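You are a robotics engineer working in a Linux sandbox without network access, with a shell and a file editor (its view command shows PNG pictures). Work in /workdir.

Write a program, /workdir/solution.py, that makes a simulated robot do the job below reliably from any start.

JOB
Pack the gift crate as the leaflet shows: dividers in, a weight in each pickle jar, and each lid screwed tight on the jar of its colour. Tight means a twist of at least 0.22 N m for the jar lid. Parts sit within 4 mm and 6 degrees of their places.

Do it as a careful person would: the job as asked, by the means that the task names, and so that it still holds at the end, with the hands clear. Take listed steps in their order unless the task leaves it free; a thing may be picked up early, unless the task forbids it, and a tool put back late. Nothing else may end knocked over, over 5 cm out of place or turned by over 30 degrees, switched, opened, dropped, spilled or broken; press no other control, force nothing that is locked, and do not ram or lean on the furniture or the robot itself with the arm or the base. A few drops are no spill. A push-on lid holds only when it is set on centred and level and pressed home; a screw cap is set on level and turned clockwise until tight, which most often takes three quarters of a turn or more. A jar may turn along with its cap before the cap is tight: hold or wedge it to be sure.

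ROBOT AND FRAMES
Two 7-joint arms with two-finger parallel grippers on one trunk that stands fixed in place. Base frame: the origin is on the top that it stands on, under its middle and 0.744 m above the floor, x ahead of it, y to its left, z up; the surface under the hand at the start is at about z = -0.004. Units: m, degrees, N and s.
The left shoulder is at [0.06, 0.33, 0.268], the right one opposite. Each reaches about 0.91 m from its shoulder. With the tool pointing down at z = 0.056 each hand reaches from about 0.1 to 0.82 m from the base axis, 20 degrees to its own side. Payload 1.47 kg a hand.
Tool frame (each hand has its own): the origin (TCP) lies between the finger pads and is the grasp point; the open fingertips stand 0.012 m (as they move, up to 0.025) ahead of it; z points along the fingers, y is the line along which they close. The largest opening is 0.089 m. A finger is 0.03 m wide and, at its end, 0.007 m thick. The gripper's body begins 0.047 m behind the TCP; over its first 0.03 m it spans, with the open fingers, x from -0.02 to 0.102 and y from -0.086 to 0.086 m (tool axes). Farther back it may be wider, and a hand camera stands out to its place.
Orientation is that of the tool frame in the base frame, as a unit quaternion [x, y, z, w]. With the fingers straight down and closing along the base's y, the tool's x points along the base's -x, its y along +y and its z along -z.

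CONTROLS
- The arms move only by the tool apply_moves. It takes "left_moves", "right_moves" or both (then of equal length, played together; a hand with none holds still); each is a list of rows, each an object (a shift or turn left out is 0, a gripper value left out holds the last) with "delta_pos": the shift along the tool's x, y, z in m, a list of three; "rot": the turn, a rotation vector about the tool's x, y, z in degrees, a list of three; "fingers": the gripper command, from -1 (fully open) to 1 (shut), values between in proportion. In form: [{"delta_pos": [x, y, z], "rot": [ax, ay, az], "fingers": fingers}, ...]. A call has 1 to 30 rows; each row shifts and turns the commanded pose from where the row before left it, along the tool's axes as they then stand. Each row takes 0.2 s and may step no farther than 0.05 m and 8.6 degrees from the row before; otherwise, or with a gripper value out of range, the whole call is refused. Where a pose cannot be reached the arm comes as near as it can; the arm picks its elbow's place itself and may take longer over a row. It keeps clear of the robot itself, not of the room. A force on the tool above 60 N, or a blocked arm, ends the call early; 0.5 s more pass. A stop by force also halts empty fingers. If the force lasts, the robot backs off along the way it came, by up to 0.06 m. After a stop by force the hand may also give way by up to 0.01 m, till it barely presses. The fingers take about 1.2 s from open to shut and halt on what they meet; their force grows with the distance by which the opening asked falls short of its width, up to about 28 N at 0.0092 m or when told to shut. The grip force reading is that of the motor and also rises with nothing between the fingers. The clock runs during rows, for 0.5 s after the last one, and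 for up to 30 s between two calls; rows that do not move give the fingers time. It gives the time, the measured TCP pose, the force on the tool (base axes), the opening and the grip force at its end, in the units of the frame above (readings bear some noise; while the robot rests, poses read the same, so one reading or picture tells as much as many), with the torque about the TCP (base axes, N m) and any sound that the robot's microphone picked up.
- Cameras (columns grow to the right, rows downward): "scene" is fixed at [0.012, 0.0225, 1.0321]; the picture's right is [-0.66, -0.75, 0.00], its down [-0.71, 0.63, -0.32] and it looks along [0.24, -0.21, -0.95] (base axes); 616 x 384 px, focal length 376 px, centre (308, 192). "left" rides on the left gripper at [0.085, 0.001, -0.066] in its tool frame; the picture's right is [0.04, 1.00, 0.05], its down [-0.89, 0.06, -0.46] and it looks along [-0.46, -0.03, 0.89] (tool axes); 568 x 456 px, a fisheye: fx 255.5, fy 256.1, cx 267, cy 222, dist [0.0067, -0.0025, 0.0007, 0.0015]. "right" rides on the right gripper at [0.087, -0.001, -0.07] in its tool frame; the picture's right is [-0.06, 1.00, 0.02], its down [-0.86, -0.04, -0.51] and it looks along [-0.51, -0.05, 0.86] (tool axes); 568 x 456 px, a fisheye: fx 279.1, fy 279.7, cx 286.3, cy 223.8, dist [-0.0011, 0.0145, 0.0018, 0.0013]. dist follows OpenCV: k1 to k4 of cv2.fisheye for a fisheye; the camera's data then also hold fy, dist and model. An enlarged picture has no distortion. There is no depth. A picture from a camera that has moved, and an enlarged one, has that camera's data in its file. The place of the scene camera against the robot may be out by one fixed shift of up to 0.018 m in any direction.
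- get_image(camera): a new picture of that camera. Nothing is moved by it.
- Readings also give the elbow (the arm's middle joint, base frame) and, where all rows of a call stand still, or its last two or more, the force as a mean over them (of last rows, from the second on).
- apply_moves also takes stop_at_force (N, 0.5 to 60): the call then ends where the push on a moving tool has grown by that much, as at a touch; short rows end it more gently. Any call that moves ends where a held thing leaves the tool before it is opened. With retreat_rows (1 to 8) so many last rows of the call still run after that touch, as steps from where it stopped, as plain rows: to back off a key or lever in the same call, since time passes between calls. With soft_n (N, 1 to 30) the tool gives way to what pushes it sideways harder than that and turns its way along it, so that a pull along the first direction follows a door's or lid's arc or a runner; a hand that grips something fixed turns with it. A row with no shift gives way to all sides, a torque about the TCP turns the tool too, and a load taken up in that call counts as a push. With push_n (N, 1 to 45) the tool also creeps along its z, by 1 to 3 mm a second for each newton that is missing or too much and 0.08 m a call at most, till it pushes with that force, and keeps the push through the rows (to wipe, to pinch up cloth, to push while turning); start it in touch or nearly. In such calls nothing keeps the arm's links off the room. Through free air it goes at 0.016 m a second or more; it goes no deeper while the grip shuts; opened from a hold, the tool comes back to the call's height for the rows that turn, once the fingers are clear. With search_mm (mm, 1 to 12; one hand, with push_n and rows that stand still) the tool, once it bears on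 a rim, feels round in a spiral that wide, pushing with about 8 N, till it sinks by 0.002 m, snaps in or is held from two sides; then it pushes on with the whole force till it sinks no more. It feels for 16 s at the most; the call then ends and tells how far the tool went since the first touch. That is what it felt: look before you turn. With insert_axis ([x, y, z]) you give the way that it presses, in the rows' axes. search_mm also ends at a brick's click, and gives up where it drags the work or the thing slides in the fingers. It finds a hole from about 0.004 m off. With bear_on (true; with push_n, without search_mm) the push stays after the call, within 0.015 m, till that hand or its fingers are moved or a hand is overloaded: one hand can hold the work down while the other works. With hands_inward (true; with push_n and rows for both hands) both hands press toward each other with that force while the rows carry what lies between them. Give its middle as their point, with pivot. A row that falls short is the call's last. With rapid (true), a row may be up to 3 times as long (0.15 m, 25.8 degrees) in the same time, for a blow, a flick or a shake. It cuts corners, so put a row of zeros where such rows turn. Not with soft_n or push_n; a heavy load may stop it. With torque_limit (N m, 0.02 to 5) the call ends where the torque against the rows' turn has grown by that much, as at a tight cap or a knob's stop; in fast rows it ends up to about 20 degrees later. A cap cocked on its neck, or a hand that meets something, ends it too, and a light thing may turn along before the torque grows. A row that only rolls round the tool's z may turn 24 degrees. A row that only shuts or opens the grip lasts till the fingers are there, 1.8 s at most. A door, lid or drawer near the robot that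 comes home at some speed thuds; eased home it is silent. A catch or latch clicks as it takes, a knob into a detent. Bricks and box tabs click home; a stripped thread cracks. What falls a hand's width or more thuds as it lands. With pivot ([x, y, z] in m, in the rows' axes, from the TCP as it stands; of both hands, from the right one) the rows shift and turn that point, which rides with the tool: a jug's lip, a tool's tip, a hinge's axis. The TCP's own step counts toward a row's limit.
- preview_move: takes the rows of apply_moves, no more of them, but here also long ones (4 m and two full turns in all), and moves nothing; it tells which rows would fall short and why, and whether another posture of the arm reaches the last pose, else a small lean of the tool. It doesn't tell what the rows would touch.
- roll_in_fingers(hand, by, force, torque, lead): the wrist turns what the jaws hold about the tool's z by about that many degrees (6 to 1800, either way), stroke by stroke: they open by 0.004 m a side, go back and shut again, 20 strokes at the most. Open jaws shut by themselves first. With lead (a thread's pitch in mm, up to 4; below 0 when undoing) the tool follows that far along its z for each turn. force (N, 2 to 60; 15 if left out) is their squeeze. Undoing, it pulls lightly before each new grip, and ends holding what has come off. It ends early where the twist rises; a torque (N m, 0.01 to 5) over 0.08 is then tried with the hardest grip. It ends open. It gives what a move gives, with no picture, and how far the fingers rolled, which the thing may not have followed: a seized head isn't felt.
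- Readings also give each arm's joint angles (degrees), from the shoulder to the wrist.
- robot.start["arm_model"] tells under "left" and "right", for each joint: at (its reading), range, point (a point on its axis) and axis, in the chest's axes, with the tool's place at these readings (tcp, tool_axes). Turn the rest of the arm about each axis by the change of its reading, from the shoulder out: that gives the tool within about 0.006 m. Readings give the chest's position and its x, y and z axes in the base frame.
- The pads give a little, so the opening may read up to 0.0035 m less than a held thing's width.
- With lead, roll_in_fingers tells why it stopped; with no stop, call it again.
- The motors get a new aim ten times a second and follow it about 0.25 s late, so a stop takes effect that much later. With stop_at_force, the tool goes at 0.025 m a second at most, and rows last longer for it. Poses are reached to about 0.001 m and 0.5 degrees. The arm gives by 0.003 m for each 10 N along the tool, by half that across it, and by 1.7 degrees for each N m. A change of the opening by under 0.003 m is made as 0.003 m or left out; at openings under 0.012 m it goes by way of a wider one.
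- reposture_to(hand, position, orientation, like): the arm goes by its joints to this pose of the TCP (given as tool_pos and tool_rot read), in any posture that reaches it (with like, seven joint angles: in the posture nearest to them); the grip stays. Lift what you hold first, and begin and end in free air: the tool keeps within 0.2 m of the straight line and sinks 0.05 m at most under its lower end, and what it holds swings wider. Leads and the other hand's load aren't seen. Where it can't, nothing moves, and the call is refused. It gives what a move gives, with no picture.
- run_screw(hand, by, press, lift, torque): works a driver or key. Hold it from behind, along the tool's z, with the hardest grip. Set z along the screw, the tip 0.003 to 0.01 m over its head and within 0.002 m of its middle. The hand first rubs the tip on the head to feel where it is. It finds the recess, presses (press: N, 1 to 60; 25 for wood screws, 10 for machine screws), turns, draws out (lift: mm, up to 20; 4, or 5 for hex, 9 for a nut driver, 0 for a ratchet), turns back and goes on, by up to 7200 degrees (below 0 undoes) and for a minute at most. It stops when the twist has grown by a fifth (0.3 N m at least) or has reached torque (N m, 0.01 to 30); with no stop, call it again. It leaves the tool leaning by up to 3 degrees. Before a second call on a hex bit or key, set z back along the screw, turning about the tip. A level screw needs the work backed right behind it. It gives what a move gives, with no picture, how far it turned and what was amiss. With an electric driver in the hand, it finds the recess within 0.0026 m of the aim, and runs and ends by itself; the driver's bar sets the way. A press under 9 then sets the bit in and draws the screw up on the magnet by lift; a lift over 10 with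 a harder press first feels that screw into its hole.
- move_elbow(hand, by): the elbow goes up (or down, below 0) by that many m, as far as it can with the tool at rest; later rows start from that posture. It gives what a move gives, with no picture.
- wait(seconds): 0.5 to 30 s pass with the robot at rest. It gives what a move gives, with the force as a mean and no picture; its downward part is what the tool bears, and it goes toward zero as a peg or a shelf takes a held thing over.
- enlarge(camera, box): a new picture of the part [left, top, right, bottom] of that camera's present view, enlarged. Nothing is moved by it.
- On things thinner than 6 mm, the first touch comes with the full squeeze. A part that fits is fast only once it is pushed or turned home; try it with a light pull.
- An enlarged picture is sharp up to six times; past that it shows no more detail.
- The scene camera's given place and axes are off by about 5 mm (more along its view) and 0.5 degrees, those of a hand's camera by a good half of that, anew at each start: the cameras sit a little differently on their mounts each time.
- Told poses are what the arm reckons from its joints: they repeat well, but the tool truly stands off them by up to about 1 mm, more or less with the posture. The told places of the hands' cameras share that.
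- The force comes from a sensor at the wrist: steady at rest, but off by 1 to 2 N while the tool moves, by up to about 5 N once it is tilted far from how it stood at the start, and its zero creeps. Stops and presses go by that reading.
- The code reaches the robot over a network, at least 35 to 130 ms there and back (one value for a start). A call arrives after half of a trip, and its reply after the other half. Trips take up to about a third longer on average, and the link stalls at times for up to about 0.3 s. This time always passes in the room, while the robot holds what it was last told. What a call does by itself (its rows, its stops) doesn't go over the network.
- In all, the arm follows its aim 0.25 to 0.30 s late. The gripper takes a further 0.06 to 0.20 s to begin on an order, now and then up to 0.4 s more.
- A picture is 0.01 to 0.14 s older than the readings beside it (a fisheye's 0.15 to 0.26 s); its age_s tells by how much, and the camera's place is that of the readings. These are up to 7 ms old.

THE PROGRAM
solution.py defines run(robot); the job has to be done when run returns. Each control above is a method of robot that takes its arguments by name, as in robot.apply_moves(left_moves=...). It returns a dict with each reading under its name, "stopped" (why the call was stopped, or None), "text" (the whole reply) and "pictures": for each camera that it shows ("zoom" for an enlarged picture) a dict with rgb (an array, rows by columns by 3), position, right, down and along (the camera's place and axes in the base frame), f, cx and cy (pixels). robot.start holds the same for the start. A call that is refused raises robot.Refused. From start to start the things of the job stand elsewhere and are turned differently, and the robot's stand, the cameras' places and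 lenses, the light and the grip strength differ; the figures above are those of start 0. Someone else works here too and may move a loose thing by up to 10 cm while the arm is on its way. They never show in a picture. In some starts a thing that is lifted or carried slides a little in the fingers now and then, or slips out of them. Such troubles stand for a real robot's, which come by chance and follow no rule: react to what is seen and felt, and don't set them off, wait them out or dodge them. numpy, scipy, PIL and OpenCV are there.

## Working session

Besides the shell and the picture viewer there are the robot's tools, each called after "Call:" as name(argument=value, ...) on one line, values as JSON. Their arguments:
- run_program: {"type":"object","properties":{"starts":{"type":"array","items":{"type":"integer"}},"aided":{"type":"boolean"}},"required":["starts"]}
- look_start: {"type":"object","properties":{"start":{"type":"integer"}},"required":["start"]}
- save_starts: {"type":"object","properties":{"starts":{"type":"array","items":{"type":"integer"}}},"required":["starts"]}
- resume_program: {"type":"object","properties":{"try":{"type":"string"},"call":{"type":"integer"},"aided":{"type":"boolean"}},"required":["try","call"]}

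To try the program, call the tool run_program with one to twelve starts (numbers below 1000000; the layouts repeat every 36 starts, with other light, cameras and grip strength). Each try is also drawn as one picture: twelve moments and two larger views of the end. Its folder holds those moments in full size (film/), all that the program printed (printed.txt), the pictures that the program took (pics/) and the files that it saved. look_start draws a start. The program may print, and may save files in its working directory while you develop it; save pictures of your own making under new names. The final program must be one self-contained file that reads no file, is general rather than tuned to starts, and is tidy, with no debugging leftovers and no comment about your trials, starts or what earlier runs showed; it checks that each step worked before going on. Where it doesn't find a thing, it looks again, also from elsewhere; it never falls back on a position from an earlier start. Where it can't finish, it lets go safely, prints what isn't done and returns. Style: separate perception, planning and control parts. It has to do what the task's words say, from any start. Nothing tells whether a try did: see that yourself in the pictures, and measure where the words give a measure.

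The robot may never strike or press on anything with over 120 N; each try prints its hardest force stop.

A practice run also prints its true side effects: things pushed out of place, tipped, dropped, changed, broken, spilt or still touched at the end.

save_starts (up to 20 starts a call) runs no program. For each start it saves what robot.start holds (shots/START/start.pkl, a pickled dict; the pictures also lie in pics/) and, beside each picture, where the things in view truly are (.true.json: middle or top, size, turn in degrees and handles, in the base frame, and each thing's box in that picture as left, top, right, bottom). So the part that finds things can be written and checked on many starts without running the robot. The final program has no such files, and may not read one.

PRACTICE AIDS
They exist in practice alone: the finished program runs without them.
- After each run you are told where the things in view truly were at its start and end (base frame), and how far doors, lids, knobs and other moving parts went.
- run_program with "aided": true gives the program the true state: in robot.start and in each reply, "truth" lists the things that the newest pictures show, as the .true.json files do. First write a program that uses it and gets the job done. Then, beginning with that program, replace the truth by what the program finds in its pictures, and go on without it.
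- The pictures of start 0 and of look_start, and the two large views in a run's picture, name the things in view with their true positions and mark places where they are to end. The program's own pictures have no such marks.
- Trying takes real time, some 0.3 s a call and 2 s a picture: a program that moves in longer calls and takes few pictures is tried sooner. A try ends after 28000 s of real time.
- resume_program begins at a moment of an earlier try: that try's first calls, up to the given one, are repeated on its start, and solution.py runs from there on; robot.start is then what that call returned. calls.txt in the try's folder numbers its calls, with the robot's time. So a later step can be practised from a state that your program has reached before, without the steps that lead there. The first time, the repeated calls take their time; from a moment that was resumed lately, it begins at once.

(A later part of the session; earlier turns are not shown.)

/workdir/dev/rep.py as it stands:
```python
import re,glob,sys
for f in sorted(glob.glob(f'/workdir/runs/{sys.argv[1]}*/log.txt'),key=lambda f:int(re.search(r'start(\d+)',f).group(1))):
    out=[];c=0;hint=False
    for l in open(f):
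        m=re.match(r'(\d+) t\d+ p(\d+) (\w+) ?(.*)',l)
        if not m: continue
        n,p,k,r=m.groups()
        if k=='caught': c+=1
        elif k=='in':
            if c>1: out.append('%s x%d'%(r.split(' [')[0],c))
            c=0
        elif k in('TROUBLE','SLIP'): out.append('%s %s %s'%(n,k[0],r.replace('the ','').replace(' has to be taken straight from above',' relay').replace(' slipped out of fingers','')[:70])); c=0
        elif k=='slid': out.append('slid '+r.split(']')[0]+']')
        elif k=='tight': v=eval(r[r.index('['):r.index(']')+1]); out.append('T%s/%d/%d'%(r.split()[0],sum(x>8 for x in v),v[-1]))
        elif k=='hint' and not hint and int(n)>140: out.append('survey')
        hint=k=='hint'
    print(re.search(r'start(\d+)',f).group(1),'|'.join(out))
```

Call:
run_program(starts=[191,212,201,215,211,213,208,188,209,180,185,194])

```text
start 191: the program ran to its end; ended at 1744 s after 1005 calls; force stops 0; side effects: none; picture: runs/029_start191/film.png
truly, at the start (base frame, m): long divider middle [0.405, 0.101, 0.028], turned 85.0 degrees; short divider middle [0.446, 0.097, 0.028], turned 85.0 degrees; chilli pickle jar middle [0.42, 0.21, 0.045], turned -147.0 degrees; pickle weight middle [0.206, 0.248, 0.014], turned 29.0 degrees; lime pickle jar middle [0.236, 0.343, 0.045], turned 99.0 degrees; pickle weight middle [0.189, -0.059, 0.014], turned 46.0 degrees; mango pickle jar middle [0.273, -0.013, 0.045], turned -23.0 degrees; pickle weight middle [0.387, 0.495, 0.003], turned 81.0 degrees; garlic pickle jar middle [0.398, -0.037, 0.045], turned 42.0 degrees; pickle weight middle [0.253, -0.129, 0.014], turned 35.0 degrees; jar lid middle [0.457, 0.446, 0.012], turned 14.0 degrees; jar lid middle [0.406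, -0.194, 0.012], turned 130.0 degrees; jar lid middle [0.35, -0.241, 0.012], turned 74.0 degrees; jar lid middle [0.46, 0.314, 0.012], turned 47.0 degrees; pickle crate leaflet middle [0.59, 0.142, 0.127], turned -94.0 degrees; gift crate middle [0.295, 0.11, 0.027], turned -95.0 degrees
truly, at the end (base frame, m): long divider middle [0.297, 0.11, 0.033], turned 83.0 degrees; short divider middle [0.298, 0.109, 0.033], turned 173.0 degrees; chilli pickle jar middle [0.33, 0.134, 0.051], turned 173.0 degrees; pickle weight middle [0.33, 0.134, 0.08], turned -17.0 degrees; lime pickle jar middle [0.266, 0.084, 0.051], turned 81.0 degrees; pickle weight middle [0.272, 0.14, 0.08], turned 68.0 degrees; mango pickle jar middle [0.273, 0.14, 0.051], turned -9.0 degrees; pickle weight middle [0.267, 0.084, 0.08], turned -48.0 degrees; garlic pickle jar middle [0.322, 0.078, 0.051], turned -11.0 degrees; pickle weight middle [0.322, 0.08, 0.08], turned 70.0 degrees; jar lid middle [0.33, 0.134, 0.087], turned -25.0 degrees; jar lid middle [0.266, 0.084, 0.087], turned -178.0 degrees; jar lid middle [0.273, 0.14, 0.087], turned 131.0 degrees; jar lid middle [0.322, 0.078, 0.087], turned -53.0 degrees; striped towel middle [0.212, -0.42, 0.016], its own corners [[0.211, -0.362, -0.004], [0.104, -0.49, -0.003], [0.312, -0.506, -0.003], [0.182, -0.352, 0.043]], 24% lying open; checked napkin middle [0.307, 0.708, 0.008], its own corners [[0.355, 0.759, -0.006], [0.383, 0.656, 0.021], [0.287, 0.554, -0.006], [0.209, 0.811, -0.005]], 39% lying open
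The crate is packed and all lids are tight.

start 212: the program ran to its end; ended at 236 s after 151 calls; force stops 0; side effects: none; picture: runs/029_start212/film.png
truly, at the start (base frame, m): long divider middle [0.461, 0.086, 0.03], turned -101.0 degrees; short divider middle [0.513, 0.082, 0.03], turned -100.0 degrees; mango pickle jar middle [0.486, 0.246, 0.047], turned 13.0 degrees; pickle weight middle [0.335, 0.235, 0.017], turned 19.0 degrees; lime pickle jar middle [0.48, -0.083, 0.047], turned 173.0 degrees; pickle weight middle [0.219, -0.064, 0.017], turned -127.0 degrees; chilli pickle jar middle [0.341, -0.049, 0.047], turned -25.0 degrees; pickle weight middle [0.547, 0.282, 0.017], turned -157.0 degrees; garlic pickle jar middle [0.247, -0.014, 0.047], turned -166.0 degrees; pickle weight middle [0.27, -0.188, 0.017], turned 161.0 degrees; jar lid middle [0.462, -0.168, 0.014], turned -66.0 degrees; jar lid middle [0.463, 0.448, 0.014], turned 154.0 degrees; jar lid middle [0.407, -0.114, 0.014], turned -64.0 degrees; jar lid middle [0.53, 0.4, 0.014], turned 101.0 degrees; gift crate middle [0.371, 0.107, 0.029], turned -100.0 degrees; pickle crate board middle [0.38, 0.106, 0.008], turned -100.0 degrees
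truly, at the end (base frame, m): long divider middle [0.461, 0.086, 0.03], turned -101.0 degrees; short divider middle [0.513, 0.082, 0.03], turned -100.0 degrees; mango pickle jar middle [0.486, 0.246, 0.047], turned 13.0 degrees; pickle weight middle [0.335, 0.235, 0.017], turned 19.0 degrees; lime pickle jar middle [0.48, -0.083, 0.047], turned 173.0 degrees; pickle weight middle [0.219, -0.064, 0.017], turned -127.0 degrees; chilli pickle jar middle [0.341, -0.049, 0.047], turned -25.0 degrees; pickle weight middle [0.547, 0.282, 0.017], turned -157.0 degrees; garlic pickle jar middle [0.247, -0.014, 0.047], turned -166.0 degrees; pickle weight middle [0.27, -0.188, 0.017], turned 161.0 degrees; jar lid middle [0.462, -0.168, 0.014], turned -66.0 degrees; jar lid middle [0.463, 0.448, 0.014], turned 154.0 degrees; jar lid middle [0.407, -0.114, 0.014], turned -64.0 degrees; jar lid middle [0.53, 0.4, 0.014], turned 101.0 degrees; striped towel middle [0.257, -0.381, 0.013], its own corners [[0.256, -0.332, -0.001], [0.137, -0.439, -0.001], [0.366, -0.467, -0.001], [0.371, -0.276, -0.001]], 36% lying open; checked napkin middle [0.439, 0.67, 0.01], its own corners [[0.484, 0.709, -0.003], [0.509, 0.617, -0.003], [0.401, 0.592, -0.003], [0.373, 0.778, -0.002]], 33% lying open
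Gave up: the right arm did not get to [ 350. -465.  280.]: stopped in row 5 (right hand): the arm was blocked; the commanded pose is now the measured one. Not done: long divider, short divider, yellow jar, green jar, red jar, purple jar, weight for the yellow jar, weight for the green jar, weight for the red jar, weight for the purple jar, yellow lid for the yellow jar, green lid for the green jar, red lid for the red jar, purple lid for the purple jar.

start 201: the program ran to its end; ended at 1606 s after 947 calls; force stops 0; side effects: none; picture: runs/029_start201/film.png
truly, at the start (base frame, m): long divider middle [0.534, -0.353, 0.033], turned 111.0 degrees; short divider middle [0.515, -0.37, 0.033], turned 104.0 degrees; lime pickle jar middle [0.334, -0.608, 0.051], turned 157.0 degrees; pickle weight middle [0.281, -0.265, 0.02], turned 86.0 degrees; chilli pickle jar middle [0.322, -0.191, 0.051], turned -87.0 degrees; pickle weight middle [0.416, -0.524, 0.02], turned 107.0 degrees; garlic pickle jar middle [0.513, -0.561, 0.051], turned 30.0 degrees; pickle weight middle [0.325, -0.108, 0.02], turned -106.0 degrees; mango pickle jar middle [0.464, -0.181, 0.051], turned 152.0 degrees; pickle weight middle [0.469, -0.751, 0.02], turned 123.0 degrees; jar lid middle [0.654, -0.623, 0.014], turned -8.0 degrees; jar lid middle [0.371, -0.017, 0.017], turned -170.0 degrees; jar lid middle [0.467, -0.055, 0.017], turned 130.0 degrees; jar lid middle [0.575, -0.666, 0.017], turned -27.0 degrees; checked napkin middle [0.226, 0.174, 0.013], its own corners [[0.256, 0.237, -0.001], [0.315, 0.149, 0.026], [0.257, 0.021, -0.001], [0.101, 0.24, 0.0]], 39% lying open; pickle crate leaflet middle [0.685, -0.328, 0.132], turned -76.0 degrees
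truly, at the end (base frame, m): long divider middle [0.409, -0.394, 0.039], turned 101.0 degrees; short divider middle [0.41, -0.393, 0.039], turned -168.0 degrees; lime pickle jar middle [0.431, -0.36, 0.057], turned -170.0 degrees; pickle weight middle [0.431, -0.359, 0.086], turned 75.0 degrees; chilli pickle jar middle [0.388, -0.428, 0.057], turned -170.0 degrees; pickle weight middle [0.377, -0.372, 0.086], turned 155.0 degrees; garlic pickle jar middle [0.376, -0.372, 0.057], turned 99.0 degrees; pickle weight middle [0.387, -0.428, 0.086], turned -140.0 degrees; mango pickle jar middle [0.443, -0.416, 0.057], turned 97.0 degrees; jar lid middle [0.431, -0.36, 0.094], turned 179.0 degrees; jar lid middle [0.388, -0.428, 0.094], turned 94.0 degrees; jar lid middle [0.376, -0.372, 0.094], turned 51.0 degrees; jar lid middle [0.443, -0.416, 0.094], turned 40.0 degrees; gift crate middle [0.41, -0.394, 0.032], turned -78.0 degrees; pickle crate board middle [0.416, -0.394, 0.011], turned -76.0 degrees; pickle crate leaflet middle [0.685, -0.328, 0.132], turned -76.0 degrees
The crate is packed and all lids are tight.

start 215: the program ran to its end; ended at 1627 s after 961 calls; force stops 0; side effects: none; picture: runs/029_start215/film.png
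truly, at the start (base frame, m): long divider middle [0.557, -0.374, 0.03], turned 101.0 degrees; short divider middle [0.496, -0.37, 0.03], turned 104.0 degrees; lime pickle jar middle [0.479, -0.602, 0.048], turned -105.0 degrees; pickle weight middle [0.26, -0.263, 0.017], turned -87.0 degrees; chilli pickle jar middle [0.479, -0.185, 0.048], turned -112.0 degrees; pickle weight middle [0.331, -0.634, 0.017], turned 30.0 degrees; garlic pickle jar middle [0.404, -0.603, 0.048], turned -79.0 degrees; pickle weight middle [0.369, -0.027, 0.017], turned -108.0 degrees; mango pickle jar middle [0.338, -0.277, 0.048], turned -77.0 degrees; pickle weight middle [0.362, -0.708, 0.017], turned -123.0 degrees; jar lid middle [0.574, -0.621, 0.014], turned 116.0 degrees; jar lid middle [0.333, -0.154, 0.014], turned -105.0 degrees; jar lid middle [0.49, -0.092, 0.014], turned 2.0 degrees; jar lid middle [0.573, -0.738, 0.014], turned 80.0 degrees; checked napkin middle [0.246, 0.173, 0.01], its own corners [[0.278, 0.235, -0.004], [0.334, 0.144, 0.023], [0.27, 0.019, -0.004], [0.123, 0.244, -0.003]], 39% lying open; pickle crate leaflet middle [0.683, -0.348, 0.129], turned -79.0 degrees
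truly, at the end (base frame, m): long divider middle [0.404, -0.403, 0.035], turned 99.0 degrees; short divider middle [0.405, -0.403, 0.035], turned -170.0 degrees; lime pickle jar middle [0.427, -0.369, 0.053], turned -82.0 degrees; pickle weight middle [0.37, -0.378, 0.082], turned -146.0 degrees; chilli pickle jar middle [0.381, -0.437, 0.053], turned -173.0 degrees; garlic pickle jar middle [0.371, -0.379, 0.053], turned -83.0 degrees; pickle weight middle [0.381, -0.437, 0.082], turned -146.0 degrees; mango pickle jar middle [0.438, -0.427, 0.053], turned -85.0 degrees; jar lid middle [0.427, -0.369, 0.09], turned -173.0 degrees; jar lid middle [0.381, -0.437, 0.09], turned 176.0 degrees; jar lid middle [0.371, -0.379, 0.09], turned -78.0 degrees; jar lid middle [0.438, -0.427, 0.09], turned 166.0 degrees; gift crate middle [0.404, -0.403, 0.029], turned -80.0 degrees; pickle crate board middle [0.412, -0.403, 0.008], turned -79.0 degrees; pickle crate leaflet middle [0.683, -0.348, 0.129], turned -79.0 degrees; checked napkin middle [0.246, 0.173, 0.01], its own corners [[0.278, 0.235, -0.004], [0.334, 0.144, 0.023], [0.27, 0.019, -0.004], [0.123, 0.244, -0.003]], 39% lying open
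The crate is packed and all lids are tight.

start 211: the program ran to its end; ended at 1953 s after 1089 calls; force stops 0; side effects: none; picture: runs/029_start211/film.png
truly, at the start (base frame, m): long divider middle [0.484, 0.104, 0.035], turned 93.0 degrees; short divider middle [0.445, 0.102, 0.035], turned 69.0 degrees; chilli pickle jar middle [0.237, -0.069, 0.053], turned -7.0 degrees; pickle weight middle [0.272, 0.3, 0.021], turned -60.0 degrees; garlic pickle jar middle [0.454, -0.131, 0.053], turned -8.0 degrees; pickle weight middle [0.338, -0.087, 0.021], turned 74.0 degrees; lime pickle jar middle [0.208, 0.276, 0.053], turned -170.0 degrees; pickle weight middle [0.445, 0.44, 0.021], turned -112.0 degrees; mango pickle jar middle [0.405, 0.234, 0.053], turned 165.0 degrees; pickle weight middle [0.282, -0.231, 0.021], turned 71.0 degrees; jar lid middle [0.384, 0.386, 0.018], turned -115.0 degrees; jar lid middle [0.354, 0.452, 0.018], turned 68.0 degrees; jar lid middle [0.407, -0.269, 0.016], turned -141.0 degrees; jar lid middle [0.505, -0.245, 0.018], turned -107.0 degrees; gift crate middle [0.339, 0.096, 0.034], turned -87.0 degrees; pickle crate leaflet middle [0.624, 0.112, 0.132], turned -87.0 degrees
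truly, at the end (base frame, m): long divider middle [0.339, 0.098, 0.04], turned 90.0 degrees; short divider middle [0.339, 0.099, 0.04], turned 180.0 degrees; chilli pickle jar middle [0.367, 0.125, 0.059], turned -2.0 degrees; pickle weight middle [0.312, 0.126, 0.089], turned -116.0 degrees; garlic pickle jar middle [0.311, 0.07, 0.059], turned 0.0 degrees; pickle weight middle [0.31, 0.07, 0.089], turned 115.0 degrees; lime pickle jar middle [0.312, 0.125, 0.059], turned 87.0 degrees; pickle weight middle [0.368, 0.126, 0.089], turned -131.0 degrees; mango pickle jar middle [0.366, 0.071, 0.059], turned 85.0 degrees; pickle weight middle [0.365, 0.071, 0.089], turned 129.0 degrees; jar lid middle [0.367, 0.125, 0.097], turned -164.0 degrees; jar lid middle [0.311, 0.07, 0.097], turned 5.0 degrees; jar lid middle [0.312, 0.125, 0.097], turned -159.0 degrees; jar lid middle [0.366, 0.071, 0.097], turned -69.0 degrees; striped towel middle [0.331, -0.44, 0.022], its own corners [[0.322, -0.384, 0.002], [0.234, -0.526, 0.002], [0.442, -0.512, 0.002], [0.292, -0.377, 0.049]], 24% lying open; checked napkin middle [0.265, 0.69, 0.013], its own corners [[0.306, 0.747, 0.0], [0.348, 0.649, 0.026], [0.267, 0.534, 0.0], [0.154, 0.778, 0.001]], 39% lying open
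The crate is packed and all lids are tight.

start 213: the program ran to its end; ended at 1663 s after 945 calls; force stops 0; side effects: none; picture: runs/029_start213/film.png
truly, at the start (base frame, m): long divider middle [0.464, 0.07, 0.03], turned 84.0 degrees; short divider middle [0.49, 0.063, 0.03], turned 81.0 degrees; mango pickle jar middle [0.44, -0.092, 0.048], turned 153.0 degrees; pickle weight middle [0.351, 0.26, 0.016], turned 116.0 degrees; garlic pickle jar middle [0.49, 0.177, 0.048], turned -5.0 degrees; pickle weight middle [0.228, -0.125, 0.016], turned 82.0 degrees; lime pickle jar middle [0.196, -0.025, 0.048], turned -144.0 degrees; pickle weight middle [0.383, 0.381, 0.016], turned 71.0 degrees; chilli pickle jar middle [0.269, -0.037, 0.048], turned -113.0 degrees; pickle weight middle [0.29, -0.183, 0.016], turned -18.0 degrees; jar lid middle [0.482, 0.371, 0.014], turned 26.0 degrees; jar lid middle [0.428, -0.156, 0.014], turned 153.0 degrees; jar lid middle [0.382, -0.322, 0.002], turned -99.0 degrees; jar lid middle [0.396, 0.473, 0.008], turned -100.0 degrees; gift crate middle [0.343, 0.086, 0.029], turned -99.0 degrees; pickle crate leaflet middle [0.633, 0.051, 0.127], turned -99.0 degrees
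truly, at the end (base frame, m): long divider middle [0.346, 0.086, 0.035], turned 79.0 degrees; short divider middle [0.346, 0.086, 0.035], turned 169.0 degrees; mango pickle jar middle [0.377, 0.108, 0.054], turned 169.0 degrees; pickle weight middle [0.324, 0.117, 0.084], turned 119.0 degrees; garlic pickle jar middle [0.314, 0.063, 0.054], turned -13.0 degrees; pickle weight middle [0.377, 0.109, 0.084], turned 113.0 degrees; lime pickle jar middle [0.324, 0.118, 0.054], turned -103.0 degrees; pickle weight middle [0.369, 0.055, 0.084], turned 43.0 degrees; chilli pickle jar middle [0.368, 0.054, 0.054], turned -104.0 degrees; pickle weight middle [0.314, 0.064, 0.084], turned 30.0 degrees; jar lid middle [0.377, 0.108, 0.091], turned -75.0 degrees; jar lid middle [0.314, 0.063, 0.091], turned 109.0 degrees; jar lid middle [0.324, 0.118, 0.091], turned -96.0 degrees; jar lid middle [0.368, 0.054, 0.091], turned -173.0 degrees; striped towel middle [0.222, -0.436, 0.017], its own corners [[0.225, -0.379, -0.003], [0.109, -0.499, -0.002], [0.316, -0.53, -0.002], [0.197, -0.366, 0.044]], 24% lying open; checked napkin middle [0.398, 0.682, 0.009], its own corners [[0.449, 0.729, -0.005], [0.47, 0.624, 0.022], [0.366, 0.53, -0.005], [0.308, 0.792, -0.004]], 39% lying open
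The crate is packed and all lids are tight.

start 208: the program ran to its end; ended at 1888 s after 1073 calls; force stops 0; side effects: none; picture: runs/029_start208/film.png
truly, at the start (base frame, m): long divider middle [0.432, 0.102, 0.029], turned 103.0 degrees; short divider middle [0.474, 0.096, 0.029], turned 101.0 degrees; chilli pickle jar middle [0.246, 0.246, 0.048], turned -145.0 degrees; pickle weight middle [0.159, 0.274, 0.015], turned -91.0 degrees; garlic pickle jar middle [0.281, -0.101, 0.048], turned -140.0 degrees; pickle weight middle [0.357, -0.118, 0.015], turned 66.0 degrees; lime pickle jar middle [0.504, -0.016, 0.048], turned 39.0 degrees; pickle weight middle [0.31, 0.326, 0.015], turned 135.0 degrees; mango pickle jar middle [0.426, 0.253, 0.048], turned -61.0 degrees; pickle weight middle [0.328, -0.252, 0.015], turned -50.0 degrees; jar lid middle [0.392, 0.421, 0.013], turned 102.0 degrees; jar lid middle [0.313, 0.397, 0.013], turned -98.0 degrees; jar lid middle [0.553, -0.214, 0.013], turned 110.0 degrees; jar lid middle [0.386, -0.26, 0.013], turned -156.0 degrees; gift crate middle [0.339, 0.085, 0.028], turned -78.0 degrees; pickle crate board middle [0.348, 0.087, 0.006], turned -78.0 degrees
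truly, at the end (base frame, m): long divider middle [0.338, 0.086, 0.035], turned 98.0 degrees; short divider middle [0.339, 0.086, 0.035], turned -171.0 degrees; chilli pickle jar middle [0.362, 0.117, 0.054], turned -173.0 degrees; pickle weight middle [0.369, 0.062, 0.084], turned 47.0 degrees; garlic pickle jar middle [0.315, 0.053, 0.054], turned -81.0 degrees; pickle weight middle [0.313, 0.052, 0.084], turned 135.0 degrees; lime pickle jar middle [0.308, 0.109, 0.054], turned 96.0 degrees; pickle weight middle [0.363, 0.117, 0.084], turned 52.0 degrees; mango pickle jar middle [0.37, 0.063, 0.054], turned -86.0 degrees; pickle weight middle [0.306, 0.11, 0.084], turned 30.0 degrees; jar lid middle [0.362, 0.117, 0.092], turned -46.0 degrees; jar lid middle [0.315, 0.053, 0.092], turned 115.0 degrees; jar lid middle [0.308, 0.109, 0.092], turned 141.0 degrees; jar lid middle [0.37, 0.063, 0.092], turned -142.0 degrees; striped towel middle [0.409, -0.446, 0.016], its own corners [[0.392, -0.391, -0.004], [0.325, -0.545, -0.004], [0.53, -0.501, -0.004], [0.361, -0.389, 0.043]], 24% lying open; checked napkin middle [0.181, 0.663, 0.007], its own corners [[0.213, 0.725, -0.006], [0.269, 0.634, 0.02], [0.205, 0.509, -0.006], [0.058, 0.734, -0.006]], 39% lying open
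The crate is packed and all lids are tight.

start 188: the program ran to its end; ended at 1940 s after 1056 calls; force stops 0; side effects: none; picture: runs/029_start188/film.png
truly, at the start (base frame, m): long divider middle [0.483, 0.094, 0.033], turned 95.0 degrees; short divider middle [0.441, 0.09, 0.033], turned 95.0 degrees; chilli pickle jar middle [0.244, 0.203, 0.05], turned -161.0 degrees; pickle weight middle [0.206, 0.255, 0.02], turned 120.0 degrees; garlic pickle jar middle [0.39, 0.2, 0.05], turned -22.0 degrees; pickle weight middle [0.327, -0.051, 0.02], turned -110.0 degrees; mango pickle jar middle [0.477, -0.091, 0.05], turned -20.0 degrees; pickle weight middle [0.311, 0.39, 0.02], turned -162.0 degrees; lime pickle jar middle [0.239, -0.07, 0.05], turned 60.0 degrees; pickle weight middle [0.304, -0.231, 0.02], turned 163.0 degrees; jar lid middle [0.485, -0.271, 0.017], turned -39.0 degrees; jar lid middle [0.491, 0.357, 0.015], turned -132.0 degrees; jar lid middle [0.392, -0.285, 0.017], turned -114.0 degrees; jar lid middle [0.381, 0.414, 0.017], turned 53.0 degrees; gift crate middle [0.326, 0.081, 0.032], turned -85.0 degrees; pickle crate board middle [0.336, 0.082, 0.011], turned -85.0 degrees
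truly, at the end (base frame, m): long divider middle [0.328, 0.077, 0.038], turned 93.0 degrees; short divider middle [0.329, 0.077, 0.038], turned -176.0 degrees; chilli pickle jar middle [0.355, 0.108, 0.056], turned -178.0 degrees; pickle weight middle [0.359, 0.048, 0.085], turned 96.0 degrees; garlic pickle jar middle [0.302, 0.046, 0.056], turned -87.0 degrees; pickle weight middle [0.302, 0.044, 0.085], turned -17.0 degrees; mango pickle jar middle [0.298, 0.104, 0.056], turned 1.0 degrees; pickle weight middle [0.298, 0.104, 0.085], turned 97.0 degrees; lime pickle jar middle [0.359, 0.05, 0.056], turned -1.0 degrees; pickle weight middle [0.355, 0.109, 0.085], turned -119.0 degrees; jar lid middle [0.355, 0.108, 0.092], turned -117.0 degrees; jar lid middle [0.302, 0.046, 0.092], turned 74.0 degrees; jar lid middle [0.298, 0.104, 0.092], turned -178.0 degrees; jar lid middle [0.359, 0.05, 0.092], turned -27.0 degrees; striped towel middle [0.332, -0.455, 0.021], its own corners [[0.322, -0.398, 0.002], [0.237, -0.543, 0.002], [0.445, -0.524, 0.002], [0.291, -0.393, 0.049]], 24% lying open; checked napkin middle [0.24, 0.673, 0.013], its own corners [[0.279, 0.731, 0.0], [0.324, 0.634, 0.026], [0.245, 0.518, 0.0], [0.127, 0.759, 0.0]], 39% lying open
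The crate is packed and all lids are tight.

start 209: the program ran to its end; ended at 1852 s after 1012 calls; force stops 0; side effects: none; picture: runs/029_start209/film.png
truly, at the start (base frame, m): long divider middle [0.463, 0.059, 0.03], turned 79.0 degrees; short divider middle [0.504, 0.052, 0.03], turned 79.0 degrees; lime pickle jar middle [0.406, -0.106, 0.049], turned 170.0 degrees; pickle weight middle [0.285, 0.222, 0.016], turned 38.0 degrees; chilli pickle jar middle [0.362, 0.302, 0.049], turned 124.0 degrees; pickle weight middle [0.252, -0.112, 0.016], turned 157.0 degrees; mango pickle jar middle [0.219, -0.004, 0.049], turned 0.0 degrees; pickle weight middle [0.455, 0.376, 0.016], turned 152.0 degrees; garlic pickle jar middle [0.451, 0.192, 0.049], turned 152.0 degrees; pickle weight middle [0.247, -0.191, 0.016], turned 141.0 degrees; jar lid middle [0.445, 0.302, 0.014], turned -27.0 degrees; jar lid middle [0.443, -0.224, 0.014], turned -162.0 degrees; jar lid middle [0.523, 0.313, 0.014], turned 71.0 degrees; jar lid middle [0.33, -0.288, 0.014], turned 11.0 degrees; gift crate middle [0.352, 0.081, 0.029], turned -101.0 degrees; pickle crate board middle [0.361, 0.079, 0.007], turned -101.0 degrees
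truly, at the end (base frame, m): long divider middle [0.353, 0.085, 0.036], turned 78.0 degrees; short divider middle [0.354, 0.085, 0.036], turned 168.0 degrees; lime pickle jar middle [0.388, 0.107, 0.055], turned 166.0 degrees; pickle weight middle [0.387, 0.106, 0.086], turned 24.0 degrees; chilli pickle jar middle [0.318, 0.061, 0.055], turned 78.0 degrees; pickle weight middle [0.332, 0.119, 0.086], turned -168.0 degrees; mango pickle jar middle [0.331, 0.119, 0.055], turned 76.0 degrees; pickle weight middle [0.317, 0.062, 0.086], turned 141.0 degrees; garlic pickle jar middle [0.375, 0.051, 0.055], turned 74.0 degrees; pickle weight middle [0.376, 0.052, 0.086], turned -160.0 degrees; jar lid middle [0.388, 0.107, 0.094], turned -124.0 degrees; jar lid middle [0.318, 0.061, 0.094], turned -91.0 degrees; jar lid middle [0.331, 0.119, 0.094], turned 79.0 degrees; jar lid middle [0.375, 0.051, 0.094], turned 77.0 degrees; striped towel middle [0.214, -0.437, 0.017], its own corners [[0.219, -0.38, -0.003], [0.099, -0.496, -0.003], [0.304, -0.534, -0.003], [0.192, -0.366, 0.044]], 24% lying open; checked napkin middle [0.426, 0.675, 0.009], its own corners [[0.48, 0.72, -0.005], [0.497, 0.614, 0.021], [0.39, 0.523, -0.005], [0.34, 0.787, -0.004]], 39% lying open
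The crate is packed and all lids are tight.

start 180: the program ran to its end; ended at 1823 s after 1080 calls; force stops 0; side effects: jar garlic lid was dropped, not set down; picture: runs/029_start180/film.png
truly, at the start (base frame, m): long divider middle [0.494, -0.155, 0.029], turned 84.0 degrees; short divider middle [0.451, -0.151, 0.029], turned 84.0 degrees; mango pickle jar middle [0.41, 0.003, 0.047], turned 15.0 degrees; pickle weight middle [0.268, 0.096, 0.016], turned 97.0 degrees; lime pickle jar middle [0.274, 0.002, 0.047], turned 99.0 degrees; pickle weight middle [0.263, -0.3, 0.016], turned 93.0 degrees; garlic pickle jar middle [0.347, -0.31, 0.047], turned -118.0 degrees; pickle weight middle [0.371, 0.151, 0.016], turned 99.0 degrees; chilli pickle jar middle [0.195, -0.318, 0.047], turned 178.0 degrees; pickle weight middle [0.22, -0.455, 0.016], turned -29.0 degrees; jar lid middle [0.275, -0.482, 0.014], turned 68.0 degrees; jar lid middle [0.438, -0.455, 0.014], turned -105.0 degrees; jar lid middle [0.455, 0.21, 0.014], turned 66.0 degrees; jar lid middle [0.358, 0.236, 0.014], turned 155.0 degrees; gift crate middle [0.337, -0.139, 0.029], turned -96.0 degrees; pickle crate board middle [0.347, -0.14, 0.008], turned -96.0 degrees
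truly, at the end (base frame, m): long divider middle [0.34, -0.14, 0.035], turned 82.0 degrees; short divider middle [0.339, -0.14, 0.035], turned -8.0 degrees; mango pickle jar middle [0.373, -0.115, 0.053], turned -8.0 degrees; pickle weight middle [0.306, -0.165, 0.081], turned 42.0 degrees; lime pickle jar middle [0.306, -0.165, 0.053], turned 81.0 degrees; pickle weight middle [0.373, -0.116, 0.081], turned 66.0 degrees; garlic pickle jar middle [0.312, 0.05, 0.033], turned 97.0 degrees; pickle weight middle [0.309, 0.08, 0.031], turned 0.0 degrees; chilli pickle jar middle [0.365, -0.172, 0.053], turned 172.0 degrees; pickle weight middle [0.364, -0.172, 0.081], turned 48.0 degrees; jar lid middle [0.373, -0.115, 0.089], turned 169.0 degrees; jar lid middle [0.306, -0.165, 0.089], turned -23.0 degrees; jar lid middle [0.308, 0.085, 0.033], turned 6.0 degrees; jar lid middle [0.358, 0.236, 0.014], turned 155.0 degrees; checked napkin middle [0.361, 0.46, 0.01], its own corners [[0.41, 0.509, -0.003], [0.436, 0.406, 0.023], [0.337, 0.306, -0.003], [0.265, 0.564, -0.003]], 39% lying open; striped towel middle [0.244, -0.666, 0.018], its own corners [[0.245, -0.609, -0.002], [0.135, -0.735, -0.001], [0.343, -0.755, -0.001], [0.216, -0.598, 0.045]], 24% lying open
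Gave up: the purple lid did not get tight. Not done: purple lid for the purple jar, red lid for the red jar.

start 185: the program ran to its end; ended at 1549 s after 911 calls; force stops 0; side effects: none; picture: runs/029_start185/film.png
truly, at the start (base frame, m): long divider middle [0.496, 0.025, 0.032], turned 94.0 degrees; short divider middle [0.457, 0.022, 0.032], turned 94.0 degrees; mango pickle jar middle [0.246, 0.192, 0.05], turned 97.0 degrees; pickle weight middle [0.302, 0.221, 0.019], turned 159.0 degrees; chilli pickle jar middle [0.253, -0.108, 0.05], turned 10.0 degrees; pickle weight middle [0.303, -0.191, 0.019], turned -101.0 degrees; lime pickle jar middle [0.372, -0.122, 0.05], turned -70.0 degrees; pickle weight middle [0.318, 0.315, 0.019], turned -64.0 degrees; garlic pickle jar middle [0.316, 0.159, 0.05], turned 125.0 degrees; pickle weight middle [0.299, -0.349, 0.019], turned -72.0 degrees; jar lid middle [0.522, -0.241, 0.016], turned 26.0 degrees; jar lid middle [0.452, 0.263, 0.016], turned 106.0 degrees; jar lid middle [0.388, 0.36, 0.016], turned 156.0 degrees; jar lid middle [0.373, -0.248, 0.016], turned 180.0 degrees; pickle crate leaflet middle [0.628, 0.079, 0.131], turned -86.0 degrees; gift crate middle [0.35, 0.015, 0.031], turned -86.0 degrees
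truly, at the end (base frame, m): long divider middle [0.352, 0.011, 0.037], turned 91.0 degrees; short divider middle [0.353, 0.012, 0.037], turned -178.0 degrees; mango pickle jar middle [0.379, 0.04, 0.055], turned 90.0 degrees; pickle weight middle [0.324, -0.019, 0.085], turned 99.0 degrees; chilli pickle jar middle [0.325, -0.018, 0.055], turned 2.0 degrees; pickle weight middle [0.325, 0.038, 0.085], turned -46.0 degrees; lime pickle jar middle [0.325, 0.038, 0.055], turned -91.0 degrees; pickle weight middle [0.38, 0.041, 0.085], turned -153.0 degrees; garlic pickle jar middle [0.38, -0.015, 0.055], turned 87.0 degrees; pickle weight middle [0.38, -0.015, 0.085], turned -74.0 degrees; jar lid middle [0.379, 0.04, 0.092], turned 171.0 degrees; jar lid middle [0.325, -0.018, 0.092], turned 88.0 degrees; jar lid middle [0.325, 0.038, 0.092], turned 118.0 degrees; jar lid middle [0.38, -0.015, 0.092], turned -54.0 degrees; striped towel middle [0.352, -0.521, 0.02], its own corners [[0.342, -0.465, 0.0], [0.256, -0.609, 0.001], [0.464, -0.591, 0.001], [0.312, -0.459, 0.047]], 24% lying open; checked napkin middle [0.267, 0.607, 0.012], its own corners [[0.306, 0.665, -0.002], [0.351, 0.568, 0.025], [0.271, 0.452, -0.002], [0.154, 0.693, -0.001]], 39% lying open
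The crate is packed and all lids are tight.

start 194: the program ran to its end; ended at 1640 s after 998 calls; force stops 0; side effects: none; picture: runs/029_start194/film.png
truly, at the start (base frame, m): long divider middle [0.48, 0.043, 0.031], turned 97.0 degrees; short divider middle [0.452, 0.036, 0.031], turned 97.0 degrees; lime pickle jar middle [0.245, -0.161, 0.049], turned -5.0 degrees; pickle weight middle [0.235, 0.243, 0.018], turned 174.0 degrees; chilli pickle jar middle [0.308, 0.205, 0.049], turned -101.0 degrees; pickle weight middle [0.295, -0.08, 0.018], turned 74.0 degrees; garlic pickle jar middle [0.383, -0.172, 0.049], turned 126.0 degrees; pickle weight middle [0.329, 0.379, 0.018], turned 35.0 degrees; mango pickle jar middle [0.265, 0.139, 0.049], turned -2.0 degrees; pickle weight middle [0.275, -0.301, 0.018], turned -177.0 degrees; jar lid middle [0.492, -0.315, 0.016], turned 75.0 degrees; jar lid middle [0.453, -0.248, 0.016], turned -88.0 degrees; jar lid middle [0.317, 0.274, 0.016], turned 12.0 degrees; jar lid middle [0.454, 0.37, 0.016], turned -43.0 degrees; pickle crate leaflet middle [0.615, 0.097, 0.13], turned -84.0 degrees; gift crate middle [0.331, 0.025, 0.03], turned -83.0 degrees
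truly, at the end (base frame, m): long divider middle [0.334, 0.025, 0.037], turned 95.0 degrees; short divider middle [0.335, 0.026, 0.037], turned -175.0 degrees; lime pickle jar middle [0.36, 0.055, 0.054], turned 4.0 degrees; pickle weight middle [0.308, -0.006, 0.083], turned 142.0 degrees; chilli pickle jar middle [0.309, -0.006, 0.054], turned -175.0 degrees; pickle weight middle [0.303, 0.051, 0.083], turned -102.0 degrees; garlic pickle jar middle [0.305, 0.051, 0.054], turned 93.0 degrees; pickle weight middle [0.36, 0.055, 0.083], turned -56.0 degrees; mango pickle jar middle [0.364, 0.0, 0.054], turned 1.0 degrees; pickle weight middle [0.363, 0.0, 0.083], turned 148.0 degrees; jar lid middle [0.36, 0.055, 0.091], turned 143.0 degrees; jar lid middle [0.309, -0.006, 0.091], turned -31.0 degrees; jar lid middle [0.305, 0.051, 0.091], turned 95.0 degrees; jar lid middle [0.364, 0.0, 0.091], turned -82.0 degrees; striped towel middle [0.36, -0.51, 0.02], its own corners [[0.347, -0.455, 0.0], [0.268, -0.602, 0.0], [0.475, -0.575, 0.0], [0.316, -0.45, 0.047]], 24% lying open; checked napkin middle [0.219, 0.613, 0.011], its own corners [[0.256, 0.672, -0.002], [0.305, 0.577, 0.024], [0.231, 0.458, -0.002], [0.103, 0.693, -0.002]], 39% lying open
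The crate is packed and all lids are tight.
```

```bash
cd /workdir && grep -c "leant\|blocked" runs/029*/log.txt; tail -22 runs/029_start212/log.txt | cut -c1-260; echo; python3 dev/rep.py 029
```

```text
runs/029_start180/log.txt:0
runs/029_start185/log.txt:0
runs/029_start188/log.txt:0
runs/029_start191/log.txt:0
runs/029_start194/log.txt:0
runs/029_start201/log.txt:0
runs/029_start208/log.txt:0
runs/029_start209/log.txt:0
runs/029_start211/log.txt:0
runs/029_start212/log.txt:9
runs/029_start213/log.txt:0
runs/029_start215/log.txt:0
116 t193 p32   > r apply 12  [323.3 107.0 258.4] F [-0.20 -0.60 0.00] M [0.09 -0.03 0.01] w 89.00 E [122, -266, 552]  ['stops so far: 1']
119 t196 p33   > r apply 10  [347.0 66.3 168.8] F [-0.20 -0.10 -0.10] M [0.01 0.00 -0.01] w 89.00 E [133, -272, 551]  ['stops so far: 1']
122 t200 p34   > r apply 10  [393.6 67.9 259.6] F [-0.10 -0.20 -0.20] M [0.02 0.00 -0.01] w 89.00 E [143, -275, 548]  ['stops so far: 1']
125 t204 p35   > r apply 11  [416.7 112.4 179.3] F [-0.20 -0.60 -0.10] M [0.09 -0.02 0.00] w 89.00 E [221, -257, 508]  ['stops so far: 1']
128 t207 p36   > r apply 6  [437.7 112.2 144.3] F [-0.70 -0.10 0.30] M [0.01 -0.09 0.00] w 89.00 E [292, -229, 425]  ['stops so far: 1']
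130 t208 p37 calibrated right [371.4 107.6 50.1 -9.86 -0.01 -0.06 1.03 2.64 -0.23 3.64 -0.22 0.18 -0.28] [0.98 0.99 0.99 0.99 1.00 1.00 1.00]
131 t216 p37   > r apply 18  [489.0 139.2 347.2] F [0.50 -0.20 -1.00] M [0.02 0.02 -0.02] w 89.00 E [169, -212, 519]  ['stops so far: 1']
133 t217 p38 plan 0.52 {'yellow': (1, 1), 'purple': (1, -1), 'red': (-1, 1), 'green': (-1, -1)}
134 t218 p38   > r apply 2  [476.4 75.4 345.6] F [0.90 -0.20 -0.40] M [0.00 0.10 -0.01] w 89.00 E [128, -261, 550]  ['stops so far: 1']
142 t223 p42 order 0.33 [0, 3, 2, 1]
143 t225 p42   > r apply 6  [476.2 75.3 346.0] F [0.30 -0.30 -0.30] M [0.01 0.06 0.01] w 89.00 E [196, -235, 515]  ['stops so far: 1']
144 t226 p42   > r apply 24  [484.8 54.1 344.2] F [0.00 -0.40 0.00] M [0.04 0.01 0.00] w 89.00 E [190, -245, 522] stopped in row 4 (right hand): the arm was blocked ['the right wrist leant on something, up to 16 N', 'stops so far: 2']
144 t226 p42 TROUBLE the right arm did not get to [ 350. -465.  280.]: stopped in row 4 (right hand): the arm was blocked; the commanded pose is now the measured one
145 t227 p42   > l apply 1  [348.9 465.2 280.9] F [0.00 0.00 -0.10] M [0.00 0.01 -0.02] w 89.00 E [-61, 347, 539]  ['stops so far: 2']
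146 t228 p42   > l apply 1  [350.4 465.1 279.9] F [0.00 -0.10 -0.10] M [0.00 0.02 -0.01] w 89.00 E [-60, 347, 540]  ['stops so far: 2']
147 t228 p42   > r apply 1  [484.6 53.5 344.7] F [0.10 -0.40 0.40] M [0.05 0.03 0.00] w 89.00 E [190, -246, 522]  ['stops so far: 2']
148 t230 p42   > r apply 23  [507.1 -24.2 334.8] F [0.20 -0.70 -0.10] M [0.09 0.05 0.00] w 89.00 E [167, -277, 541] stopped in row 5 (right hand): the arm was blocked ['the right forearm leant on something, up to 44 N', 'stops so far: 3']
148 t230 p42 TROUBLE the right arm did not get to [ 350. -465.  280.]: stopped in row 5 (right hand): the arm was blocked; the commanded pose is now the measured one
149 t231 p42   > r apply 1  [505.9 -22.3 334.4] F [-0.20 -0.20 -0.40] M [0.01 -0.02 0.00] w 89.00 E [166, -276, 541]  ['the right forearm leant on something, up to 6 N', 'stops so far: 3']
150 t235 p42   > r apply 20  [352.0 -465.3 282.7] F [0.40 -0.90 -0.40] M [0.13 0.07 0.00] w 89.00 E [-46, -311, 546]  ['stops so far: 3']
151 t236 p42   > r apply 1  [349.9 -465.0 279.9] F [0.10 -0.30 -0.40] M [0.05 0.03 0.00] w 89.00 E [-47, -310, 545]  ['stops so far: 3']
151 t236 p42 END real 270.88 cpu 22.54

180 446 T weight relay|478 T weight relay|631 T weight is no longer where it was seen|survey|T15/11/35|T17/11/57|T17/9/55
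185 T13/2/39|T13/2/38|T13/2/39|T14/11/42
188 short divider x2|392 T green jar is no longer where it was seen|563 T weight relay|T19/5/77|T18/14/106|yellow lid x3|T18/14/72|T18/1/40
191 434 T weight relay|T16/2/76|T17/8/67|819 T yellow lid|819 S yellow lid [346.7 -71.8 148.9 52.4 -0.17 0.08]|825 T yellow lid for yellow jar does not sit in its place|T16/3/44|T17/6/67
194 443 T weight relay|603 T weight relay|T12/9/82|T12/8/69|T14/14/48|T12/9/91
201 585 T green lid relay|T14/7/40|T14/14/48|T14/14/38|T14/5/39
208 212 T short divider stops short of its seat|505 T weight relay|658 T weight is no longer where it was seen|T17/5/43|T17/7/86|T17/8/46|T18/12/83
209 short divider x5|271 T green jar is no longer where it was seen|T16/6/58|T18/2/47|T15/1/47|T16/3/84
211 short divider x2|266 T red jar|266 S red jar [237.0 -69.1 183.9 -7.05 0.41 -0.31]|272 T red jar does not sit in its place|338 T purple jar|338 S purple jar [453.2 -130.5 119.1 -7.45 0.02 -0.11]|345 T purple jar does not sit in its place|451 T yellow jar is no longer where it was seen|536 T weight relay|569 T weight|569 S weight [297.4 122.9 171.1 2.41 0.09 -0.15]|575 T weight for red jar does not sit in its place|T18/7/50|T17/8/33|T17/15/50|T16/11/60
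212 73 T right arm did not get to [ 350. -465.  280.]: stopped in row 4 (right |144 T right arm did not get to [ 350. -465.  280.]: stopped in row 4 (right |148 T right arm did not get to [ 350. -465.  280.]: stopped in row 5 (right 
213 short divider x2|T15/5/79|T15/4/52|T15/5/47|T15/5/45
215 slid long divider [-0.62 0.00 -7.21]|426 T weight relay|T15/13/68|T13/11/34|T14/14/47|T13/11/36
```

```bash
cd /workdir && awk '/STEP purple lid/{f=1} f' runs/029_start180/log.txt | grep -v "  > " | cut -c1-260 | head -50
```

```text
912 t1527 p189 STEP purple lid for the purple jar
920 t1540 p191 recognise lid [455.2 210.8 21.3 0.00 0.00 0.00 1.00] [1.00 0.95] 277.46 0.42
920 t1540 p191 found purple lid [455.2 210.8 21.3 0.00 0.00 0.00] None
920 t1540 p191 grasp -2.94 [0.00 0.00 14.9 -15.0 0.00 0.00] 12.00
924 t1545 p192 still there [-0.04 -0.30 -0.15] 0.95 None
928 t1551 p193 still there [-0.40 -0.33 -0.57] 0.91 None
931 t1557 p193 shut -0.06 0.19 -15.09
933 t1558 p194 held [-0.40 -0.40 -15.5 -0.00 0.37 -0.88] 0.91 [455.0 210.9 36.4 -15.1 0.21 -0.14] None
941 t1570 p196 crate [339.5 -139.1 49.4 -6.71] [0.94 1.00] None
941 t1570 p196 jar [313.0 -107.7 92.5 -7.94] [0.30 -0.28 0.40 -1.23] [0.52 0.53] None
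943 t1572 p197 steady purple lid [0.00 0.00 0.00] [313.5 -106.7 184.5 -96.6 -0.19 -0.48] None
946 t1580 p197 in purple lid [0.00 0.00 0.00 0.00 0.00 0.00] [-0.26 -0.03 -0.14 0.06 -0.22 -0.24]
950 t1585 p197 seated [0.21 0.96 -0.84 0.06 -0.15 -0.15]
954 t1593 p197 screw 0 True 0.01 [-1.10 1.60 4.00] [-0.01 0.51 -0.69 -11.7 -0.15 0.17]
956 t1600 p197 screw 1 True 0.04 [-0.90 0.10 4.90] [0.53 0.17 -0.39 -11.9 0.00 0.00]
958 t1607 p197 screw 2 True 0.01 [-0.60 0.50 4.90] [0.37 -0.15 -0.59 -11.6 -0.01 -0.16]
960 t1613 p197 screw 3 True 0.03 [-1.20 2.30 8.40] [0.42 0.25 0.01 -12.1 -0.08 -0.08]
962 t1620 p197 screw 4 True -0.02 [-1.00 1.90 7.00] [0.49 -0.34 -0.39 -12.1 0.32 -0.02]
964 t1626 p197 screw 5 True 0.02 [-0.10 -1.00 5.80] [0.27 -0.17 -0.19 -12.1 0.23 -0.25]
966 t1633 p197 screw 6 True 0.02 [-0.10 -0.20 5.90] [0.14 0.12 -0.59 -11.9 0.23 -0.25]
968 t1640 p197 screw 7 True 0.03 [-0.40 2.50 8.50] [0.14 0.12 0.11 -11.9 0.16 -0.01]
970 t1647 p197 screw 8 True 0.00 [-1.30 1.20 6.60] [0.53 0.17 -0.29 -11.9 0.00 0.00]
972 t1654 p197 screw 9 True 0.02 [0.70 1.40 8.10] [0.16 -0.08 0.01 -11.9 0.08 -0.08]
974 t1660 p197 screw 10 True 0.02 [-0.20 -0.50 5.30] [-0.15 -0.01 -0.59 -11.7 0.08 -0.08]
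976 t1667 p197 screw 11 True 0.02 [-0.60 0.50 7.60] [0.15 0.02 -0.09 -11.9 0.07 -0.25]
978 t1674 p197 screw 12 True 0.03 [0.40 -0.90 5.70] [0.07 -0.19 -0.59 -12.1 0.07 -0.25]
980 t1679 p197 screw 13 False -0.02 [-0.50 0.50 0.60] [0.27 -0.17 0.61 11.8 -0.16 -0.03]
987 t1693 p197 screw 15 True 0.02 [-1.00 -0.30 6.90] [0.46 -0.04 0.31 -11.9 0.15 -0.17]
989 t1700 p197 screw 16 False 0.16 [0.80 -0.30 5.30] [0.11 0.32 -0.79 -11.7 0.08 -0.08]
999 t1715 p197 tight 17 [0, 2, 2, 2, 1, 16, 19, 21, 23, 24, 24, 27, 27, 55] [0.30 -0.90 15.9]
1009 t1726 p199 crate [339.1 -139.6 49.0 -7.29] [0.84 0.96] None
1009 t1726 p199 confirm purple lid [-0.31 1.20 -0.96 -0.00 -2.22 3.19] [0.44 0.34] None
1015 t1731 p201 crate [339.6 -139.3 50.0 -7.38] [0.80 0.90] None
1015 t1731 p201 confirm purple lid [0.38 0.14 0.91 -0.00 0.27 1.22] [0.39 0.33] None
1015 t1731 p201 screwed True None
1030 t1753 p203 crate [339.5 -139.7 48.9 -7.32] [0.84 0.95] None
1030 t1753 p203 confirm purple lid [0.85 -0.38 -0.09 -0.00 1.61 -0.59] [0.28 0.36] None
1036 t1760 p205 crate [339.3 -139.7 48.8 -7.37] [0.92 0.92] None
1036 t1760 p205 confirm purple lid [-0.26 0.78 -0.14 -0.00 0.10 0.27] [0.36 0.29] None
1036 t1760 p205 screwed False None
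1051 t1783 p207 crate [339.7 -139.8 48.7 -7.39] [0.82 0.94] None
1051 t1783 p207 confirm purple lid [0.12 1.17 -1.53 -0.00 0.78 0.05] [0.40 0.34] None
1057 t1788 p209 crate [339.5 -139.8 48.7 -7.38] [0.90 0.99] None
1057 t1788 p209 confirm purple lid [-0.06 0.52 0.77 -0.00 1.17 0.57] [0.36 0.25] None
1057 t1788 p209 screwed False None
1072 t1811 p211 crate [339.6 -139.8 48.9 -7.34] [0.94 0.81] None
1072 t1811 p211 confirm purple lid [0.71 -0.35 0.30 -0.00 -1.54 0.87] [0.20 0.40] None
1078 t1816 p213 crate [339.6 -139.7 49.3 -7.37] [0.97 0.93] None
1078 t1816 p213 confirm purple lid [-0.20 0.54 0.40 -0.00 0.06 1.00] [0.37 0.26] None
1078 t1816 p213 screwed False None
```

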